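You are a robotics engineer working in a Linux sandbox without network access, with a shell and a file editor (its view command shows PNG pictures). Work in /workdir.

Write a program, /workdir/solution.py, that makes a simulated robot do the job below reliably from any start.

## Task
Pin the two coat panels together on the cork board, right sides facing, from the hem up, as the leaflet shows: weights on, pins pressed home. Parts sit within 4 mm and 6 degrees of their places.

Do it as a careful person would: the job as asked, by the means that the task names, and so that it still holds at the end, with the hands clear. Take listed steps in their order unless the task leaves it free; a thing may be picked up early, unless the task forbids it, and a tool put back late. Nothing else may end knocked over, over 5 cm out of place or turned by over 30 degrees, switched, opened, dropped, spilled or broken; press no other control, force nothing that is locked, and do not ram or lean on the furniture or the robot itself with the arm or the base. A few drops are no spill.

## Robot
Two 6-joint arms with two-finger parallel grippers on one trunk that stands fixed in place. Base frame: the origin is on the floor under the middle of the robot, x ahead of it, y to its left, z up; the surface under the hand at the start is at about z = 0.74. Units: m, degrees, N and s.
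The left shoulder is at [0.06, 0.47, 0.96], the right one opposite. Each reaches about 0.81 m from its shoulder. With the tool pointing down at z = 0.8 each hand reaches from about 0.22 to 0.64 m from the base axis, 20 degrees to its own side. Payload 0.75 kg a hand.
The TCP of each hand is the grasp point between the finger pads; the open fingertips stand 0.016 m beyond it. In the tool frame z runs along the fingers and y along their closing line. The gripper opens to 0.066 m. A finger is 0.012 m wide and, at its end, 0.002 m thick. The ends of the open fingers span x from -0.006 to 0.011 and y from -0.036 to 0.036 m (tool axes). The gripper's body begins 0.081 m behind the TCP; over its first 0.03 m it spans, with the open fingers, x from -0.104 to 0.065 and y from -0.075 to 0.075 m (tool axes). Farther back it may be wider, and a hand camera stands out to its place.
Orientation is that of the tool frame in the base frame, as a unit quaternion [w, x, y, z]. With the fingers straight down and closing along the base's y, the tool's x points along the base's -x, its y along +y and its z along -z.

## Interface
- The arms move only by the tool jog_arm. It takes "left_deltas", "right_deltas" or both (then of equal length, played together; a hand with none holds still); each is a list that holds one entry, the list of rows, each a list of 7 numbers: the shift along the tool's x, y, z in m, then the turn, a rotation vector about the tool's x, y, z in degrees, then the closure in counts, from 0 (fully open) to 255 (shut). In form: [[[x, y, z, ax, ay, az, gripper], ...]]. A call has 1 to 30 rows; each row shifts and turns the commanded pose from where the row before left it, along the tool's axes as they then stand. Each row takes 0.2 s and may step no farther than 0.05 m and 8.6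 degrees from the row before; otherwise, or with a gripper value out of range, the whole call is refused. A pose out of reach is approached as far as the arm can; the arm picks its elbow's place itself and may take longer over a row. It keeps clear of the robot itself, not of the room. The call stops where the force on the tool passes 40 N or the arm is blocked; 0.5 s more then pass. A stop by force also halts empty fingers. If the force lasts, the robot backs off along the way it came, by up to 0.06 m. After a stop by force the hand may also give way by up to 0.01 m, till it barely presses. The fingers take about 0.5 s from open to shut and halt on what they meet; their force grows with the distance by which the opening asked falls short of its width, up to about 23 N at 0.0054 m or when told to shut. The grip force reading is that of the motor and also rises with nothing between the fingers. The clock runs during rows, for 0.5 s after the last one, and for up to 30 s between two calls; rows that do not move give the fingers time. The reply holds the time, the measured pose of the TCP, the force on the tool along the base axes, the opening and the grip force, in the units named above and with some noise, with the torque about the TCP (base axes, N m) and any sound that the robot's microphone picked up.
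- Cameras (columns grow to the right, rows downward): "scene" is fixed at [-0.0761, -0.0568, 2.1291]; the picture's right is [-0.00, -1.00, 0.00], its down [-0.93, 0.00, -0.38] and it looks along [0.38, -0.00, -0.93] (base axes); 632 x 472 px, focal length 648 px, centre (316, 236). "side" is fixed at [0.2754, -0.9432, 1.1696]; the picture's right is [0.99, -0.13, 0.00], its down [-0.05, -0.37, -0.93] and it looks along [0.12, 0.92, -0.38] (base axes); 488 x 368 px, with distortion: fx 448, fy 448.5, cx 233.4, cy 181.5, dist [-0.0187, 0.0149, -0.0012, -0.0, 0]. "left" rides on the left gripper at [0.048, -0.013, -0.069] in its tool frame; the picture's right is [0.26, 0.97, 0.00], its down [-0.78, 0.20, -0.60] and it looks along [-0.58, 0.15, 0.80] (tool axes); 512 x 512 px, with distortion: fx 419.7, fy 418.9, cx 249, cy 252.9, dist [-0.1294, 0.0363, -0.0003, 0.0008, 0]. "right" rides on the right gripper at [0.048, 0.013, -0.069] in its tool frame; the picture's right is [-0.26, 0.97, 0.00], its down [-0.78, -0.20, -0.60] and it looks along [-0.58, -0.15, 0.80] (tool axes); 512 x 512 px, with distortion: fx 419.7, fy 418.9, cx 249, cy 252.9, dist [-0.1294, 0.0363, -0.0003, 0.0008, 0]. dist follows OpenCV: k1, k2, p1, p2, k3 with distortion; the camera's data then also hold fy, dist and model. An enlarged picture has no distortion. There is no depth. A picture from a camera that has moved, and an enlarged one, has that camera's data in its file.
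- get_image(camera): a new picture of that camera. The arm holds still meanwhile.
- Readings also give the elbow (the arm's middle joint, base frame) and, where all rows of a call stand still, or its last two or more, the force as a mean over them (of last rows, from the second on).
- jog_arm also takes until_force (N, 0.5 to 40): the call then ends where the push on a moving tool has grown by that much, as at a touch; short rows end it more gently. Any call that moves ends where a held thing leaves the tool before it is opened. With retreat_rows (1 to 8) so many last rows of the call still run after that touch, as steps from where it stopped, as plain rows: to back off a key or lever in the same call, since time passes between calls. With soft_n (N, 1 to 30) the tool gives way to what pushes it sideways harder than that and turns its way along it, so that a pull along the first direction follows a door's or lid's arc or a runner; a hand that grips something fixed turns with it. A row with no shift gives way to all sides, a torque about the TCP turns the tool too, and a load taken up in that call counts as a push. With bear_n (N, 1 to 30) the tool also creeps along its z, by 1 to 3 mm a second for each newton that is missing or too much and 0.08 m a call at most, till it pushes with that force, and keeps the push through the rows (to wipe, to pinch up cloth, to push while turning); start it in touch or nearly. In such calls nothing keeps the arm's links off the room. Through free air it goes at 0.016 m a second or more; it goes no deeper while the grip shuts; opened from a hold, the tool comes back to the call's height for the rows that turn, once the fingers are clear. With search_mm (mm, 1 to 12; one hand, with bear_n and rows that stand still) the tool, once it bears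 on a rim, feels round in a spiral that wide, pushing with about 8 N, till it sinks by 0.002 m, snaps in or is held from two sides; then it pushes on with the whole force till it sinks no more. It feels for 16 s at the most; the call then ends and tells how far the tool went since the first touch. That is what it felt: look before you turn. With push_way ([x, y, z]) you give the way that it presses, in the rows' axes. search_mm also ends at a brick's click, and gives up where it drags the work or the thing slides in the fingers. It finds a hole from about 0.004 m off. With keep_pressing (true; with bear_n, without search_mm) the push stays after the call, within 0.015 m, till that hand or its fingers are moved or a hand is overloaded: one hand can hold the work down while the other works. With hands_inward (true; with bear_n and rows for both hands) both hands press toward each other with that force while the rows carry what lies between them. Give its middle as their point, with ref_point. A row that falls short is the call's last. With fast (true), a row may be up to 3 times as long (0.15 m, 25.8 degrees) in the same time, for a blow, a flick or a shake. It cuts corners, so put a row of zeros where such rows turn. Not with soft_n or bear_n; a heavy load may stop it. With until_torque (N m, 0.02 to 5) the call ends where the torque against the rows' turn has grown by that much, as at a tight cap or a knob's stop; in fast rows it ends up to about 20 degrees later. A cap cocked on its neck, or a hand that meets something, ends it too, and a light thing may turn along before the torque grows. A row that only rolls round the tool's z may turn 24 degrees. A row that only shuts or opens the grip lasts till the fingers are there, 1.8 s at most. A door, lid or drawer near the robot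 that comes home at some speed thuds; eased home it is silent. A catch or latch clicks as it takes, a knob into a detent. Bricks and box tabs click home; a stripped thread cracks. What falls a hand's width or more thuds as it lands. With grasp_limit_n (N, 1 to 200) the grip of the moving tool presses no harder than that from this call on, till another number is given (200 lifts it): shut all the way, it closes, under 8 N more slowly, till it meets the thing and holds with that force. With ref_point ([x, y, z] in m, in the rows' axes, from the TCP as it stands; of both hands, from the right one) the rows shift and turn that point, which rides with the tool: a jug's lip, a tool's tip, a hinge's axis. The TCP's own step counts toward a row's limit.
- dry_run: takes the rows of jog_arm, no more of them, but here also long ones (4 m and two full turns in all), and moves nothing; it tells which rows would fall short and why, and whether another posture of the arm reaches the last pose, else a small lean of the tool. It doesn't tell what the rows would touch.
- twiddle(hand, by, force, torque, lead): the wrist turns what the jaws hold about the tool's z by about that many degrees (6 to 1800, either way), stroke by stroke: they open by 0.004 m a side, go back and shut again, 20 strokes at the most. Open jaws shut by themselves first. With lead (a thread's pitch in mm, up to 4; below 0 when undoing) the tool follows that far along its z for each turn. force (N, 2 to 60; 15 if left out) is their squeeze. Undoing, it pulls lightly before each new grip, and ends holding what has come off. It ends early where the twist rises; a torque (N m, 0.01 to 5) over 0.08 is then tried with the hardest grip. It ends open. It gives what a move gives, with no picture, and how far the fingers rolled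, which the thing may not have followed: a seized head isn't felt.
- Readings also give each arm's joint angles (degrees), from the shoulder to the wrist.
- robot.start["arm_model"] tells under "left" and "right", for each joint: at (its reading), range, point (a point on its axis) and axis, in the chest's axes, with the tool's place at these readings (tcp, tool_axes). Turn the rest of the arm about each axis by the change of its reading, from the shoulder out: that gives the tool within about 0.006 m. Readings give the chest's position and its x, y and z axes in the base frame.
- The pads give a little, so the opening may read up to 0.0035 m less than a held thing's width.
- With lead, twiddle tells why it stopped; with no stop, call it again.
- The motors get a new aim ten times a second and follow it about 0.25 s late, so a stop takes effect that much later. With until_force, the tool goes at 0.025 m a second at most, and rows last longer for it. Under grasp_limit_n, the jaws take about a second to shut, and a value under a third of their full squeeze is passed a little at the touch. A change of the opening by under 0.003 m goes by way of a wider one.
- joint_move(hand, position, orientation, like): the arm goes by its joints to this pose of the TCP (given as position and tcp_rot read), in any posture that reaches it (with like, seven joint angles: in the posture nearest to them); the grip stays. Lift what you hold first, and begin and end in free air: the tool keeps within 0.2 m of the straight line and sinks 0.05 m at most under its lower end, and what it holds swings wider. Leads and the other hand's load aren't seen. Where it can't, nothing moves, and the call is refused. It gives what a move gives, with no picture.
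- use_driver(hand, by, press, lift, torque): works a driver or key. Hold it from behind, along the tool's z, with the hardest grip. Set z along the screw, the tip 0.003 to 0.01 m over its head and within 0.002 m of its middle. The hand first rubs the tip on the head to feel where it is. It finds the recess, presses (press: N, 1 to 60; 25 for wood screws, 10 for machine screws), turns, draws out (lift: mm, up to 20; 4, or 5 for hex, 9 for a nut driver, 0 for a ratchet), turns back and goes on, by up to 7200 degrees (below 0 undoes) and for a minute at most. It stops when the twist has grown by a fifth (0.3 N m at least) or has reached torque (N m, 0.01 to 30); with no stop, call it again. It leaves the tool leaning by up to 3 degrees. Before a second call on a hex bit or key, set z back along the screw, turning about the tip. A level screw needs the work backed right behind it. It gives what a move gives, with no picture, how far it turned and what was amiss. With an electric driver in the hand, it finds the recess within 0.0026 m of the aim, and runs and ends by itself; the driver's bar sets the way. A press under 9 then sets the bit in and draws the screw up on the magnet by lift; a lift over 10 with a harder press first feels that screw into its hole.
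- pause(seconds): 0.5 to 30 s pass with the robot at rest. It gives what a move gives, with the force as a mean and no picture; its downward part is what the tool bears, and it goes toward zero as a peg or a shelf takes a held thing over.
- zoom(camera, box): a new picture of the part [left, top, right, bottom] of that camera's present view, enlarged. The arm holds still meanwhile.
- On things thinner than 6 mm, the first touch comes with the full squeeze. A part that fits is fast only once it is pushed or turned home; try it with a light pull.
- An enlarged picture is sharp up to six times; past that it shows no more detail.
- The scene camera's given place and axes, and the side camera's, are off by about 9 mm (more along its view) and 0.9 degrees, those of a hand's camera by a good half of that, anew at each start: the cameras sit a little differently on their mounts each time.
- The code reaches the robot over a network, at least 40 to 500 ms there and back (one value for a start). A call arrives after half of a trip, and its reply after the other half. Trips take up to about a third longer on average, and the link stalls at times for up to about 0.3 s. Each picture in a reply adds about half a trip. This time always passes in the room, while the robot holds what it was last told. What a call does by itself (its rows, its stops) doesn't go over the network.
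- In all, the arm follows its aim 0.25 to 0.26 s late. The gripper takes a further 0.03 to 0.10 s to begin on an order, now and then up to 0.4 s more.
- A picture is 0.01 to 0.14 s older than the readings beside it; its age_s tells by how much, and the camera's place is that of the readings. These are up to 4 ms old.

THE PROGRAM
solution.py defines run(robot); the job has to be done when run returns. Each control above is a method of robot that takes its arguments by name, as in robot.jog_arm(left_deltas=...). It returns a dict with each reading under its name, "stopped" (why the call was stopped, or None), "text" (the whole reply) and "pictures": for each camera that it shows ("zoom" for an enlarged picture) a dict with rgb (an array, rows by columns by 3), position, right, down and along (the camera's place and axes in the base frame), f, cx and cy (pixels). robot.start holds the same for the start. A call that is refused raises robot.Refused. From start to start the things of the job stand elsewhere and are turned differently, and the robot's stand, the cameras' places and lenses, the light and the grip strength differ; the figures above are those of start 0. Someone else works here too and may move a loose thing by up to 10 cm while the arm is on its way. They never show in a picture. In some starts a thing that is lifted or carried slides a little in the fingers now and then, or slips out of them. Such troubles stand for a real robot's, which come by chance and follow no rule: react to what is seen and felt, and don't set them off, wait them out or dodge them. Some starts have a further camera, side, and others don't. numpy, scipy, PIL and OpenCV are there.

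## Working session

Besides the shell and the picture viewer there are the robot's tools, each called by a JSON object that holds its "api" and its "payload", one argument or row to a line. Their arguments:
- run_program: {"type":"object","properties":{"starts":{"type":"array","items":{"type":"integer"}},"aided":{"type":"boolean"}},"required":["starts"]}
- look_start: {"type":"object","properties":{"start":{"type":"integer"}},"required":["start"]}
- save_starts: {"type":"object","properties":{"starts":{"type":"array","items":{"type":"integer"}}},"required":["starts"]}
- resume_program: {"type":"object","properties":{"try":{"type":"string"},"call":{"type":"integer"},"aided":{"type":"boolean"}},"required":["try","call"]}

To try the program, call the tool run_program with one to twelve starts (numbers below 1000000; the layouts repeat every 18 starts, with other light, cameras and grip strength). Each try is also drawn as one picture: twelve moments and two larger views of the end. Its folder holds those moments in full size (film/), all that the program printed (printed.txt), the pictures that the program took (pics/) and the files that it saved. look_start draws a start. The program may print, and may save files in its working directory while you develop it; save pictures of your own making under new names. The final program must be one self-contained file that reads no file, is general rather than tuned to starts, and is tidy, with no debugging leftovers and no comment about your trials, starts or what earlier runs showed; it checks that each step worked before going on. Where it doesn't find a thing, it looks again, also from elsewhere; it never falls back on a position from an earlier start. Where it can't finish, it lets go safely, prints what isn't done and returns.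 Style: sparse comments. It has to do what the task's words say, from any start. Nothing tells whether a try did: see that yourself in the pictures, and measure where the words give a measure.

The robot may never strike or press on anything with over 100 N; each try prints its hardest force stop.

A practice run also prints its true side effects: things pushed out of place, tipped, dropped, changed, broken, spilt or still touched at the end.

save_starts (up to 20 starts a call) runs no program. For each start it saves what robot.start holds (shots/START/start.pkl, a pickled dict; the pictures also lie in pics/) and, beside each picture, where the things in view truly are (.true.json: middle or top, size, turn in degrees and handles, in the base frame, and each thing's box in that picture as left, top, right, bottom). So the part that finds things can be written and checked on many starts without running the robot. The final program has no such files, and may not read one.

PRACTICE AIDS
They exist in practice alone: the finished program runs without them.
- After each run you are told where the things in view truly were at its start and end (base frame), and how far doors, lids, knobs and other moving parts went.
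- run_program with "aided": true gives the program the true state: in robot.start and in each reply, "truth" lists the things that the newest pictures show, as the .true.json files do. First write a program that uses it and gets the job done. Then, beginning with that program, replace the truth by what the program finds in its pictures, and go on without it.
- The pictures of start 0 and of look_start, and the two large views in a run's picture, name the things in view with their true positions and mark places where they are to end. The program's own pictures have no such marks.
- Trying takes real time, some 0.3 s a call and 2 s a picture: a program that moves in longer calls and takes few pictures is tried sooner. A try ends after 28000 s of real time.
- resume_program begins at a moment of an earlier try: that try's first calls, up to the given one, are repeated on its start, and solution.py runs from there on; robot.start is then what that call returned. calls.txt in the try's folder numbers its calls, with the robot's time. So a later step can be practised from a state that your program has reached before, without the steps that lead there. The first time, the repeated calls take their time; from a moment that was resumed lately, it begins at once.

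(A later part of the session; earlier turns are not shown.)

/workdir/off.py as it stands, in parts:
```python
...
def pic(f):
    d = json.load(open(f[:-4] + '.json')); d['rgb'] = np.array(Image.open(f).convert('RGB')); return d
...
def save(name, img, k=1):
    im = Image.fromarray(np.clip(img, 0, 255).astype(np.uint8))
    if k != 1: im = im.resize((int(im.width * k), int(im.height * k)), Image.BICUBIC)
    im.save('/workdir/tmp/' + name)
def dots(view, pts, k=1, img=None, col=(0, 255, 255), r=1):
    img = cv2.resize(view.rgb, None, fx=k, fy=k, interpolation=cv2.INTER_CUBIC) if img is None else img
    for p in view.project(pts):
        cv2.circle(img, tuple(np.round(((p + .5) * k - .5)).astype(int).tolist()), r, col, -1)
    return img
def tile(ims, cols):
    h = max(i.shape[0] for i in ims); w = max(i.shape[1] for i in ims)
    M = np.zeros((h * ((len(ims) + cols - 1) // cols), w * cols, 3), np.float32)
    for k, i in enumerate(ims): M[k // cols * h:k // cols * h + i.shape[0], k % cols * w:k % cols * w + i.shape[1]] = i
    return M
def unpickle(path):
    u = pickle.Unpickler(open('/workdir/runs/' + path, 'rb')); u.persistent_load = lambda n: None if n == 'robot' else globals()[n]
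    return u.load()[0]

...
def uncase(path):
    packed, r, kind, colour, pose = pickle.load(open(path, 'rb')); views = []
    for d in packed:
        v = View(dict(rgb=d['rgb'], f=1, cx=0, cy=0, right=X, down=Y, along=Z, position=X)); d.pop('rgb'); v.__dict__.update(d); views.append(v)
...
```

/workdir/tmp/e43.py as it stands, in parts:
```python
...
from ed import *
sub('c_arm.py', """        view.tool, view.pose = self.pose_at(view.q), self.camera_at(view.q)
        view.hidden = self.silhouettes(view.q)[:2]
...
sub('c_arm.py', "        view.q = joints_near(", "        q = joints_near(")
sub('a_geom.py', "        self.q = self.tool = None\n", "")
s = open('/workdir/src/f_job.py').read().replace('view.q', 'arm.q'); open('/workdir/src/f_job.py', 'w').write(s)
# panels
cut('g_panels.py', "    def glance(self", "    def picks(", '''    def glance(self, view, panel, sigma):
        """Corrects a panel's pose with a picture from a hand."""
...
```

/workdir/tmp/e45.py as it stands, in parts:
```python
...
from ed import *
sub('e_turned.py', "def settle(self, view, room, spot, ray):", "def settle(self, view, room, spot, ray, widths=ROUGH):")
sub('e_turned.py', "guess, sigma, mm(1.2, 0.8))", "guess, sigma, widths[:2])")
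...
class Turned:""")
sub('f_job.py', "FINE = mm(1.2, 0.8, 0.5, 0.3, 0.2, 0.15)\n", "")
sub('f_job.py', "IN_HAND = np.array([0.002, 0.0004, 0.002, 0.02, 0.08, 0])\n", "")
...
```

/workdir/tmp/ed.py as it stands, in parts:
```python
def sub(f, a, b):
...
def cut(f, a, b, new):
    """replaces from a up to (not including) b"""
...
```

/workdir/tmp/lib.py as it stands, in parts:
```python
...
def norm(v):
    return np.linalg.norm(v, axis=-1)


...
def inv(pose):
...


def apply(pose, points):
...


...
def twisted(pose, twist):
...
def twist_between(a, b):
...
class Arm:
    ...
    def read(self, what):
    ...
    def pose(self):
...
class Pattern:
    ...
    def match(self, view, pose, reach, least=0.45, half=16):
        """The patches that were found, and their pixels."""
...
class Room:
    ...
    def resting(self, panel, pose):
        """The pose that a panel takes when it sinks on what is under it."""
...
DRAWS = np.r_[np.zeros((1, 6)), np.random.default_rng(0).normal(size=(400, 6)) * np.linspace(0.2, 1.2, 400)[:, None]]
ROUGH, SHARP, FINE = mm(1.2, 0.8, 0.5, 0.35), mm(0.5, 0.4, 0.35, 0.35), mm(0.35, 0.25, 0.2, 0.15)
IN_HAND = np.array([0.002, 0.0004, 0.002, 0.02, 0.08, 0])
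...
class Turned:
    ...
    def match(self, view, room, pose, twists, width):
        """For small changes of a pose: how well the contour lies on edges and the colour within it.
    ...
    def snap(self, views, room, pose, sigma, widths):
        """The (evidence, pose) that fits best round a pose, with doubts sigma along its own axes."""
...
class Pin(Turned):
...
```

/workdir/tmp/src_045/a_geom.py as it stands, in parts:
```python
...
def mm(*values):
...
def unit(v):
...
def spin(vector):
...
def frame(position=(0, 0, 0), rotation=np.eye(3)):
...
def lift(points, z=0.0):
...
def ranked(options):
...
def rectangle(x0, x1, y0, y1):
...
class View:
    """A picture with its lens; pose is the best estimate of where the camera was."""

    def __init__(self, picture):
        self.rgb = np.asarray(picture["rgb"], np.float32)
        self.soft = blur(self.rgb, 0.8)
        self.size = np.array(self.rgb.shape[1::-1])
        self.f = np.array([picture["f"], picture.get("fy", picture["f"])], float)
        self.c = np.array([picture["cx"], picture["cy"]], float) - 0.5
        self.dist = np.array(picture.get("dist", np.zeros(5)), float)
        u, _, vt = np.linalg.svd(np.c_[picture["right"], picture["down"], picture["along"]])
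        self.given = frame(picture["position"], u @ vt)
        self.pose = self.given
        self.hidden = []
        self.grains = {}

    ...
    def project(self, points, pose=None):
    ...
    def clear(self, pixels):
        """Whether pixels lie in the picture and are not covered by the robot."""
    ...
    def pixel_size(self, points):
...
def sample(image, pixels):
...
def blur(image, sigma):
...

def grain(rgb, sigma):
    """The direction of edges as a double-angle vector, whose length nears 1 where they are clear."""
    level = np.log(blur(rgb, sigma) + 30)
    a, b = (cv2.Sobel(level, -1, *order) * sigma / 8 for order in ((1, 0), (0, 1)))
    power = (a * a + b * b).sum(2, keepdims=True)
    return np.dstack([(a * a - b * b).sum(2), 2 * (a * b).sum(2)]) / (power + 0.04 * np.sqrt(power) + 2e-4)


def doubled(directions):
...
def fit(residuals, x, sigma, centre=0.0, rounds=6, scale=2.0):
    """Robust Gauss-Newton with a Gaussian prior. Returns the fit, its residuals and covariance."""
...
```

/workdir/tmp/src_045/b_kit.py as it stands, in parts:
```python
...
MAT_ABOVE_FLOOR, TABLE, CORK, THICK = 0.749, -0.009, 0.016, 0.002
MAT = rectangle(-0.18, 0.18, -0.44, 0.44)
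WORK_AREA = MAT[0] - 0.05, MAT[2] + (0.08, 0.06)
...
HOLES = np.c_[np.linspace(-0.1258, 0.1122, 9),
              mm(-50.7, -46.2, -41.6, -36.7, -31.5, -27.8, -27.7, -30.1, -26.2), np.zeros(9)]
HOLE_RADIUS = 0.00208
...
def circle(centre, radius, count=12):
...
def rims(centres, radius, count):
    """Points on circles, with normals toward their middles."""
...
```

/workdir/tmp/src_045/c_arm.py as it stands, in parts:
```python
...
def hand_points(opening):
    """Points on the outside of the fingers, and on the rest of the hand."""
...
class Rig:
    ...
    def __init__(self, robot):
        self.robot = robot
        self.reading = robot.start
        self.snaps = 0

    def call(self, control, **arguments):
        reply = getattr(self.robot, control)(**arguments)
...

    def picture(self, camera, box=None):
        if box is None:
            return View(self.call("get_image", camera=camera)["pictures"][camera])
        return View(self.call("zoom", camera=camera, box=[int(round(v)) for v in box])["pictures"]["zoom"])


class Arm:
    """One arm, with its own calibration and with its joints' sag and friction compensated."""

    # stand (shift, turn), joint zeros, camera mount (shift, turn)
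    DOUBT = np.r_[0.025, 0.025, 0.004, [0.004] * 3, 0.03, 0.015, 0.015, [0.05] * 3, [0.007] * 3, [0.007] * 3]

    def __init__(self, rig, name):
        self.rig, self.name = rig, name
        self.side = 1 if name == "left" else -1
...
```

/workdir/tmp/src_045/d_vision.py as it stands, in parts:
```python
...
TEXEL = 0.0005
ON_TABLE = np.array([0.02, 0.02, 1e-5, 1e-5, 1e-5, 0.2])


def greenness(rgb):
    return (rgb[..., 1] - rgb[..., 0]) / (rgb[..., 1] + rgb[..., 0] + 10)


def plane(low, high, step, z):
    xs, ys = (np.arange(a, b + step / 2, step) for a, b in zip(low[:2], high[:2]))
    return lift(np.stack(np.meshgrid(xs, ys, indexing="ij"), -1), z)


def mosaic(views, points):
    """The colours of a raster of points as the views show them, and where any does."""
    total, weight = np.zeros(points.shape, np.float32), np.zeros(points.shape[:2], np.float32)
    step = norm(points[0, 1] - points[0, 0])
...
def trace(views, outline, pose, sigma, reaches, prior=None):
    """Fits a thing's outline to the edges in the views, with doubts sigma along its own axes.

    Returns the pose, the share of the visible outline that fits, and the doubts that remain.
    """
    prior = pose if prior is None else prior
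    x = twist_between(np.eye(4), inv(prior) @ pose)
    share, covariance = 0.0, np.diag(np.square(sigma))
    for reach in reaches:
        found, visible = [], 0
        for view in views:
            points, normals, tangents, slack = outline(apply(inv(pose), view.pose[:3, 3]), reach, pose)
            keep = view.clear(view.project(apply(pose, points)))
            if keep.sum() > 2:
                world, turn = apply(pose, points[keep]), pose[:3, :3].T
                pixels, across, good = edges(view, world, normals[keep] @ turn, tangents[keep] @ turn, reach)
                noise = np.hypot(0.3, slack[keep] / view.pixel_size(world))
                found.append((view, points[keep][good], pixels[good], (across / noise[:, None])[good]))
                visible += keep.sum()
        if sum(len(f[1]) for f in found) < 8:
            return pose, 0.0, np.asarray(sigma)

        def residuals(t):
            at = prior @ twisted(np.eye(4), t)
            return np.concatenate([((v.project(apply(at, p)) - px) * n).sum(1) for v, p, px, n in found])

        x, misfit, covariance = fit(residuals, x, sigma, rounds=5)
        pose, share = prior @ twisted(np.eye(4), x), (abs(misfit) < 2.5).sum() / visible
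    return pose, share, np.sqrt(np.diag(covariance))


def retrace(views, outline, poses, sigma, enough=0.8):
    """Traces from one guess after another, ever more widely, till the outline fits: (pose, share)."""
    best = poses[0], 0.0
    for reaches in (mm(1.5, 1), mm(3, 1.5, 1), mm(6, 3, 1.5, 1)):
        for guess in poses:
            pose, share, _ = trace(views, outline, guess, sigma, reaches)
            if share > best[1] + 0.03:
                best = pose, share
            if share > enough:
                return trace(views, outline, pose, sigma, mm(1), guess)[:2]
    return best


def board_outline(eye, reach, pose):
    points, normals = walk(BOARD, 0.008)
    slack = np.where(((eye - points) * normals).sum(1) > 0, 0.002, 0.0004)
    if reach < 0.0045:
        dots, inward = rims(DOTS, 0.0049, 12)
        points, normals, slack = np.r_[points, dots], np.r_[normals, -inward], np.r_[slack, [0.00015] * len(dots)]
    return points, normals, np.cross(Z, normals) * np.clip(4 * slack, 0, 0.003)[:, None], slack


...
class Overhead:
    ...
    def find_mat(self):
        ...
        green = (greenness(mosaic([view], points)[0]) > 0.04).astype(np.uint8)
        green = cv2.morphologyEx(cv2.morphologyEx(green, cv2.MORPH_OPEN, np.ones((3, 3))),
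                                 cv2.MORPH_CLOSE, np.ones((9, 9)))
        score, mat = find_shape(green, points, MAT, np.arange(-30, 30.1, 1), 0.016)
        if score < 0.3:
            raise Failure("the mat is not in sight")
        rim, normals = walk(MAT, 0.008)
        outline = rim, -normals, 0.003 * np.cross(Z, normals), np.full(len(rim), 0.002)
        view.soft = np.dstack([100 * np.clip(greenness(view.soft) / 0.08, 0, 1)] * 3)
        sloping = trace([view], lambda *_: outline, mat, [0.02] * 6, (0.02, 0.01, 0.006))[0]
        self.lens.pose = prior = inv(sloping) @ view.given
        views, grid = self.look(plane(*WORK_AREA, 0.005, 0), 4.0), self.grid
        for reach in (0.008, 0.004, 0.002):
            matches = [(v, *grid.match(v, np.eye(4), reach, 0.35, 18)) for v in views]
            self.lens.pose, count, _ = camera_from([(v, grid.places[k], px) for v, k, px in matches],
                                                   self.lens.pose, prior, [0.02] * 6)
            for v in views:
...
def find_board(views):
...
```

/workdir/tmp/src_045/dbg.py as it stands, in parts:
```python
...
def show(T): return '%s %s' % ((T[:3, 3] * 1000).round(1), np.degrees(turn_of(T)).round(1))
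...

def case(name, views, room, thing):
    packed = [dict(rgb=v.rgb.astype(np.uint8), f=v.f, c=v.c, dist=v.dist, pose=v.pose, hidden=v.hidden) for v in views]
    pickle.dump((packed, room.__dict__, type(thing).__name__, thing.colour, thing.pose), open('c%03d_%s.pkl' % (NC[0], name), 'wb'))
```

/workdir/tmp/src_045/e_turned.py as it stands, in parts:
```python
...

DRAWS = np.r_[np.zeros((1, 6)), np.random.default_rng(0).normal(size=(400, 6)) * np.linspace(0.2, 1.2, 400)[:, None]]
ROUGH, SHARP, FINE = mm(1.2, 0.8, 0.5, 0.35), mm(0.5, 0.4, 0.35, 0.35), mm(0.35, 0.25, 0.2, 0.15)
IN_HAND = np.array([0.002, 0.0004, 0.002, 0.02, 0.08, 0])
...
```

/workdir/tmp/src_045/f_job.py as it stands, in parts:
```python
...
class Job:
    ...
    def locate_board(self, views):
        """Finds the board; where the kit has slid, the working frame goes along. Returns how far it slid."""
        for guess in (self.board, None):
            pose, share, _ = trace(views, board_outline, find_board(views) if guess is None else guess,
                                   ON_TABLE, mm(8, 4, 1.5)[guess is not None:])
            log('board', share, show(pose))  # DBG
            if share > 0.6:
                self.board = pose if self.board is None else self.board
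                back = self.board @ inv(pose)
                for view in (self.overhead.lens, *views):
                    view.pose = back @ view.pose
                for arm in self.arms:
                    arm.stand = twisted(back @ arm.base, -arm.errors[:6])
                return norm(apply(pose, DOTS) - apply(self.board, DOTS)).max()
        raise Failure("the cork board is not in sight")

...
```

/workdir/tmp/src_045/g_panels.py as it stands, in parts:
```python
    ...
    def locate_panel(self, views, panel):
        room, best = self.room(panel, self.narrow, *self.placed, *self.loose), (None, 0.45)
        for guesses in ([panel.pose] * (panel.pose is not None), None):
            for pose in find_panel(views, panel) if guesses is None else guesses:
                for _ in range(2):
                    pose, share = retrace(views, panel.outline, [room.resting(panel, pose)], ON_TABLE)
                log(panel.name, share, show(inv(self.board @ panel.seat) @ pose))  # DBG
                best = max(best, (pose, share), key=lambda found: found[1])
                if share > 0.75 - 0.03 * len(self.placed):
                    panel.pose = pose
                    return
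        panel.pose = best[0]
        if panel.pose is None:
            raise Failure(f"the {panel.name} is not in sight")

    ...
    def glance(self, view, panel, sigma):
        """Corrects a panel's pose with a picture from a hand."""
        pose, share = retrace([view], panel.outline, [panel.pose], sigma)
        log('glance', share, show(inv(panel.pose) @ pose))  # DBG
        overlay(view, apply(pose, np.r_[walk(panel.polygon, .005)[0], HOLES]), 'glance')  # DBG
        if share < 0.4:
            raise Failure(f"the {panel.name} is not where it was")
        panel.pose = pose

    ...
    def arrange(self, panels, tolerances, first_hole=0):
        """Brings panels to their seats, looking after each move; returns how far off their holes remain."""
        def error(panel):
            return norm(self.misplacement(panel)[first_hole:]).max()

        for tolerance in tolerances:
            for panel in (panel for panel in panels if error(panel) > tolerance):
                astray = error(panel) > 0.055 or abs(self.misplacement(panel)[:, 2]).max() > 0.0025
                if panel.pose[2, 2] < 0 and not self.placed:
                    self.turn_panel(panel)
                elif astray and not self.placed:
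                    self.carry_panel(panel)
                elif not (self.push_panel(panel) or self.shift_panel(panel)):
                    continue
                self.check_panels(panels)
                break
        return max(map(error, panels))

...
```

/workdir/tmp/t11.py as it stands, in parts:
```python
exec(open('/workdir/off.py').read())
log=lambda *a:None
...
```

```bash
cd /workdir && cat > tmp/t12.py <<'E'
exec(open('/workdir/off.py').read())
log=lambda *a:None
Pin.creases=(8,)
def refine(self,views,room,pose,sigma,n):
    starts=[]
    for draw in DRAWS[[0,*range(-n,0)]]:
        g=pose@twisted(np.eye(4),draw*sigma*.6)
        e,p=self.snap(views,room,g,sigma*.6,SHARP)
        x=twist_between(np.eye(4),inv(pose)@p)/np.maximum(sigma,1e-6)
        starts.append((e-.0005*len(views)*(x[:5]**2).sum(),p))
    e,p=max(starts,key=lambda s:s[0])
    return self.snap(views, room, p, np.minimum(sigma, np.repeat([0.0007, 0.04], 3)), FINE)
for s in sys.argv[1:]:
    R=[]
    for f in sorted(glob.glob('runs/045_start%s/c*_sight.pkl'%s)):
        v,room,pin=uncase(f)
        p0=pin.refine(v,room,pin.pose,IN_HAND,(0,-8,8)); e0=pin.snap(v,room,p0,np.full(6,1e-6),FINE[-1:])[0]
        e,p=refine(pin,v,room,pin.pose,IN_HAND*(1,2,1,1.5,1,1),16)
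        R.append([(e-e0)*1000,norm(apply(p,pin.point)[:2]-apply(p0,pin.point)[:2])*1000,(inv(pin.pose)@p)[1,3]*1000,*[pin.match(u, room, p, DRAWS[:1], 0.00035)[0][0] for u in v]])
    print(s); print(np.array(R).T.round(2),flush=True)
E
python3 tmp/t12.py 37 39 40 > tmp/o1.txt & python3 tmp/t12.py 46 48 51 > tmp/o2.txt; wait; cat tmp/o1.txt tmp/o2.txt | tr -s ' '
```

```text
37
[[ -2.3 -0.9 1.06 -0.3 -2.28 1.55 -2.61 -11.66 0.11]
 [ 0.06 0.09 0.1 0.06 0.09 0.1 0.02 1.35 0.07]
 [ -1.09 -0.03 -0.04 -0.09 -0.27 0.16 0.2 -0.03 -0.03]
 [ 0.62 0.56 0.54 0.55 0.61 0.51 0.44 0.42 0.59]
 [ 0.52 0.5 0.48 0.6 0.62 0.58 0.45 0.47 0.6 ]]
39
[[-0.2 -0.8 0.31 1.16 0.03 -1.46 -0.52]
 [ 0.13 0.07 0.49 0.01 0.04 0.15 0.04]
 [ 0.03 -0.02 -0.28 -0.1 0.4 0.27 0.29]
 [ 0.66 0.55 0.62 0.57 0.47 0.54 0.54]
 [ 0.53 0.55 0.53 0.54 0.55 0.45 0.49]]
40
[[-1.3 -0.1 2.77 -1.04 0.73 -1.27 0.05 -0.27 -0.42]
 [ 0.18 0.35 0.32 0.41 0.07 0.03 0.08 0.05 0.02]
 [ 0.32 0.06 -0.1 0.29 -0.01 -0.35 -0.17 -0.35 -0.58]
 [ 0.59 0.58 0.59 0.57 0.62 0.58 0.58 0.54 0.57]
 [ 0.54 0.48 0.49 0.51 0.41 0.43 0.47 0.42 0.44]]
46
[[-2.57 -0.12 -1.22 1.18 -0.39]
 [ 0.08 0.2 0.17 0.15 0.11]
 [-0.3 0.16 0.34 -0.01 0.62]
 [ 0.67 0.64 0.55 0.61 0.57]
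 [ 0.48 0.39 0.44 0.43 0.52]]
48
[[ 0.04 -0.06 -0.54 0.28 -0.83 -1.45 15.67 13.48 1.06]
 [ 0.06 0.15 0.04 0.1 0.1 0.07 0.07 0.17 0.06]
 [-0.5 -0.48 -0.22 -0.54 -0.52 -0.58 -1.01 -1.1 0.04]
 [ 0.59 0.53 0.51 0.51 0.59 0.51 0.64 0.58 0.58]
 [ 0.73 0.59 0.6 0.65 0.64 0.55 0.51 0.46 0.55]]
51
[[ 0.83 1.03 0.13 -3.57 -2.87 1.53 1.34 -1.08 -1.44 -2.28 -0.64]
 [ 0.2 0.19 0.26 0.08 0.26 0.33 0.33 0.09 0.03 0.06 0.16]
 [-0.73 -0.27 -0.41 -0.59 0.47 -1.19 -0.49 -0.89 -0.95 -0.9 -0.79]
 [ 0.55 0.58 0.56 0.57 0.52 0.55 0.53 0.56 0.59 0.58 0.63]
 [ 0.51 0.45 0.34 0.46 0.46 0.37 0.51 0.43 0.4 0.38 0.38]]
```

```bash
cd /workdir && cat > tmp/e1.py <<'E'
exec(open('/workdir/tmp/ed.py').read())
# white balance
sub('a_geom.py','''    def __init__(self, picture):
        self.rgb = np.asarray(picture["rgb"], np.float32)
''','''    def __init__(self, picture, gains=np.ones(3)):
        self.rgb = np.minimum(picture["rgb"] * gains, 255 * gains.min()).astype(np.float32)
''')
sub('a_geom.py','''def grain(rgb, sigma):''','''def greenness(rgb):
    return (rgb[..., 1] - rgb[..., 0]) / (rgb[..., 1] + rgb[..., 0] + 10)


def greenest(rgb):
    """The colour of the greenest large patch of a picture."""
    colours = blur(np.asarray(rgb, np.float32), 2)[::4, ::4]
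    green = greenness(colours)
    return np.median(colours[green > np.percentile(green, 98) - 0.035], 0)


def grain(rgb, sigma):''')
cut('d_vision.py','def greenness','def plane','')
sub('b_kit.py','MAT = rectangle(-0.18, 0.18, -0.44, 0.44)','MAT, MAT_COLOUR = rectangle(-0.18, 0.18, -0.44, 0.44), np.array([72.5, 85, 72.5])')
sub('c_arm.py','''        self.snaps = 0
''','''        self.snaps = 0
        self.mat_colours = {}
''')
cut('c_arm.py','    def picture(self, camera, box=None):','class Arm:','''    def picture(self, camera, box=None):
        """A picture, balanced by the colour that the mat had in the camera's first ones."""
        colours = self.mat_colours.setdefault(camera, [])
        if box is None:
            picture = self.call("get_image", camera=camera)["pictures"][camera]
            colours.append(greenest(picture["rgb"]))
        else:
            picture = self.call("zoom", camera=camera, box=[int(round(v)) for v in box])["pictures"]["zoom"]
        return View(picture, MAT_COLOUR / np.maximum(np.median(colours[:9], 0), 1))


''')
sub('d_vision.py','''view.soft = np.dstack([100 * np.clip(greenness(view.soft) / 0.08, 0, 1)] * 3)''','''view.soft = np.dstack([100 + 1000 * np.clip(greenness(view.soft), 0.01, 0.065)] * 3)''')
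# multi-start tracing
cut('d_vision.py','def retrace(','def board_outline','''def retrace(views, outline, guess, sigma, enough=0.8):
    """Traces ever more widely, then from beginnings round the guess, till the outline fits: (pose, share)."""
    spread = np.minimum(sigma, np.repeat([0.002, 0.02], 3))
    beginnings = [(guess, mm(6, 3, 1.5, 1)[skip:]) for skip in (2, 1, 0)]
    beginnings += [(guess @ twisted(np.eye(4), draw * spread), mm(2.4, 1.5, 1)) for draw in DRAWS[-16:]]
    found = []
    for pose, reaches in beginnings:
        pose, share = trace(views, outline, pose, sigma, reaches, guess)
        strayed = norm(twist_between(np.eye(4), inv(guess) @ pose) / sigma)
        found.append((share - 0.02 * strayed, pose))
        if found[-1][0] > enough:
            break
    return trace(views, outline, max(found, key=lambda f: f[0])[1], sigma, mm(1), guess)


def find_hole(view, mouth):
    """How far a hole seems to lie from its place, across the line of sight; None if it is not clear."""
    rim, inward = rims([np.zeros(3)], HOLE_RADIUS, 24)
    outline = rim, inward, 0.0002 * np.cross(Z, inward), np.full(len(rim), 0.0001)
    places = mouth + plane(mm(-4, -4), mm(4, 4), 0.00015, 0).reshape(-1, 1, 3) @ view.pose[:3, :3].T
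    along = doubled(view.project(mouth + rim + outline[2]) - view.project(mouth + rim))
    edged = -np.tensordot(sample(view.grain(0.0002 / view.pixel_size(mouth)), view.project(places + rim)), along) / len(rim)
    within, around = (np.log(sample(view.soft, view.project(places + k * rim))[..., 2] + 30).mean(1) for k in (0.6, 1.5))
    place = places[np.argmax(edged + around - within), 0]
    hole, share = trace([view], lambda *_: outline, frame(place), np.repeat([0.001, 1e-5], 3), mm(0.8, 0.4))
    ray = unit(mouth - view.pose[:3, 3])
    log('   hole', share, np.cross(ray, np.cross(hole[:3, 3] - mouth, ray)) * 1000)  # DBG
    return np.cross(ray, np.cross(hole[:3, 3] - mouth, ray)) if share > 0.6 else None


''')
sub('d_vision.py','''    Returns the pose, the share of the visible outline that fits, and the doubts that remain.''','''    Returns the pose and the share of the visible outline that fits.''')
sub('d_vision.py','''    share, covariance = 0.0, np.diag(np.square(sigma))
''','')
sub('d_vision.py','return pose, 0.0, np.asarray(sigma)','return pose, 0.0')
sub('d_vision.py','x, misfit, covariance = fit(residuals, x, sigma, rounds=5)','x, misfit, _ = fit(residuals, x, sigma, rounds=5)')
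sub('d_vision.py','return pose, share, np.sqrt(np.diag(covariance))','return pose, share')
sub('f_job.py','''            pose, share, _ = trace(views, board_outline, find_board(views) if guess is None else guess,
                                   ON_TABLE''','''            pose, share = trace(views, board_outline, find_board(views) if guess is None else guess,
                                ON_TABLE''')
cut('e_turned.py','DRAWS = ','ROUGH, SHARP','')
sub('d_vision.py','''ON_TABLE = ''','''DRAWS = np.r_[np.zeros((1, 6)), np.random.default_rng(0).normal(size=(400, 6)) * np.linspace(0.2, 1.2, 400)[:, None]]
ON_TABLE = ''')
sub('g_panels.py','[room.resting(panel, pose)], ON_TABLE)','room.resting(panel, pose), ON_TABLE, enough)')
sub('g_panels.py','''(None, 0.45)
''','''(None, 0.45)
        enough = 0.75 - 0.02 * len(self.placed)
''')
sub('g_panels.py','if share > 0.75 - 0.03 * len(self.placed):','if share > enough:')
sub('g_panels.py','''        pose, share = retrace([view], panel.outline, [panel.pose], sigma)
''','''        case('glance', [view], self.room(), panel, sigma)  # DBG
        pose, share = retrace([view], panel.outline, panel.pose, sigma)
''')
sub('g_panels.py','''            for panel in (panel for panel in panels if error(panel) > tolerance):''','''            for _, panel in ranked((-error(panel), panel) for panel in panels if error(panel) > tolerance):''')
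sub('dbg.py','def case(name, views, room, thing):','def case(name, views, room, thing, more=None):')
sub('dbg.py','thing.colour, thing.pose)','getattr(thing, "colour", (thing.name, more)), thing.pose)')
E
python3 tmp/e1.py; cat > tmp/t13.py <<'E'
exec(open('/workdir/off.py').read())
log=lambda *a:None
ims=[]
for s in (37,39,40,44,46,47,48,51):
    job=unpickle('045_start%d/step10.pkl'%s); M=apply(job.narrow.pose,HOLES+THICK/2*Z); out=[]
    for f in sorted(glob.glob('runs/045_start%s/c*_sight.pkl'%s)):
        v,room,pin=uncase(f); m=M[norm(M-pin.pose[:3,3]).argmin()]
        offs=[find_hole(u,m) for u in v]; out.append('/'.join('X' if o is None else '%.1f'%(norm(o)*1000) for o in offs))
        if s==44:
            for u,o in zip(v,offs):
                c=u.project(m).astype(int); im=dots(u,lift(circle(m,HOLE_RADIUS),m[2])+(0 if o is None else o)); ims.append(im[max(c[1]-60,0):c[1]+60,c[0]-60:c[0]+60])
    print(s,*out)
save('m.png',tile(ims,12))
# glance recovery
job=unpickle('045_start37/step3.pkl'); arm=job.left; panel=job.narrow
fs=sorted(glob.glob('runs/045_start37/pics/*_left.png')); K={k:np.array(Image.open('runs/045_start37/k%03d_glance.png'%k)).astype(float) for k in (97,100,117,171,174)}
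for k,h in ((97,(-61.3,-29.2,13.2)),(100,(-61.3,-29.2,13.2)),(117,(-61.3,-29.2,13.2)),(171,(-41.3,-26.9,13.2)),(174,(-41.3,-26.9,13.2))):
    f=min(fs,key=lambda f:abs(pic(f)['rgb']-K[k]).mean()); v=View(pic(f)); v.pose=twisted(arm.mount,arm.errors[12:])
    fi=hand_points(.04)[0]; v.hidden=[fi[s*fi[:,1]>=0] for s in (-1,1)]
    if k<110:
        import re; l=[l for l in open('runs/045_start37/log.txt') if '] turn' in l][0]; n=[np.array(x.split(),float) for x in re.findall(r'\[([^\]]*)\]',l)[3:5]]; hold=frame(n[0]/1000,spin(np.radians(n[1])))
    else: hold=frame(mm(*h),spin(np.radians([-9,159.8,1.5])))
    p,sh=retrace([v],panel.outline,inv(hold),(0.003, 0.002, 0.002, 0.03, 0.05, 0.03)); print(k,round(sh,2),show(hold@p))
E
python3 tmp/t13.py | tr -s ' '
```

```text
37 0.1/0.1 0.1/0.1 0.0/0.0 0.0/0.0 0.0/0.0 0.0/0.0 0.0/0.0 0.0/0.0 0.0/0.0
39 0.3/0.4 0.4/0.3 0.0/0.0 0.0/0.0 0.0/0.0 0.0/0.0 0.0/0.0
40 1.0/0.6 0.8/0.6 0.5/0.3 0.4/0.2 0.0/0.0 0.0/0.0 0.0/0.0 0.0/0.0 0.0/0.0
44 0.1/2.1 0.1/2.7 0.1/2.1 0.1/0.1 0.0/0.0 0.0/2.0 0.0/0.0 0.0/0.0 0.1/1.7 0.1/1.8 0.1/1.7 0.1/1.7 0.0/1.6 0.0/1.8 0.2/2.0 0.2/2.2 0.2/2.4 0.2/1.8 0.3/1.6 0.3/1.6 0.4/1.0 0.1/3.4 0.2/0.3
46 1.0/1.1 1.2/0.8 0.0/0.0 0.0/0.0 0.0/0.0
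47 0.0/0.0 0.1/0.0 0.0/0.0 0.0/0.0 0.0/0.0 0.0/0.0 0.0/0.0 0.0/0.0 0.0/0.0
48 0.1/0.2 0.1/0.2 0.0/0.0 0.0/0.0 0.0/0.0 0.0/0.0 0.0/0.0 0.0/0.0 0.2/0.1
51 0.4/0.4 0.4/0.4 0.4/0.4 0.5/0.4 0.4/0.4 0.0/0.0 0.5/0.4 0.4/0.3 0.2/0.2 0.1/0.2 0.0/0.0
97 0.84 [ 0.4 -0.8 -0.4] [ 0.1 -0.1 -0.2]
100 0.93 [ 0. -1. -0.3] [ 0.4 -0. -0.2]
117 0.48 [ 6. -0.4 -3.9] [-2.2 -0.8 -0.8]
171 0.97 [ 1.7 -0.7 0.2] [-5.7 -0.9 0. ]
174 0.68 [ 1.6 -0.8 0.2] [-5.6 -0.9 0.3]
```

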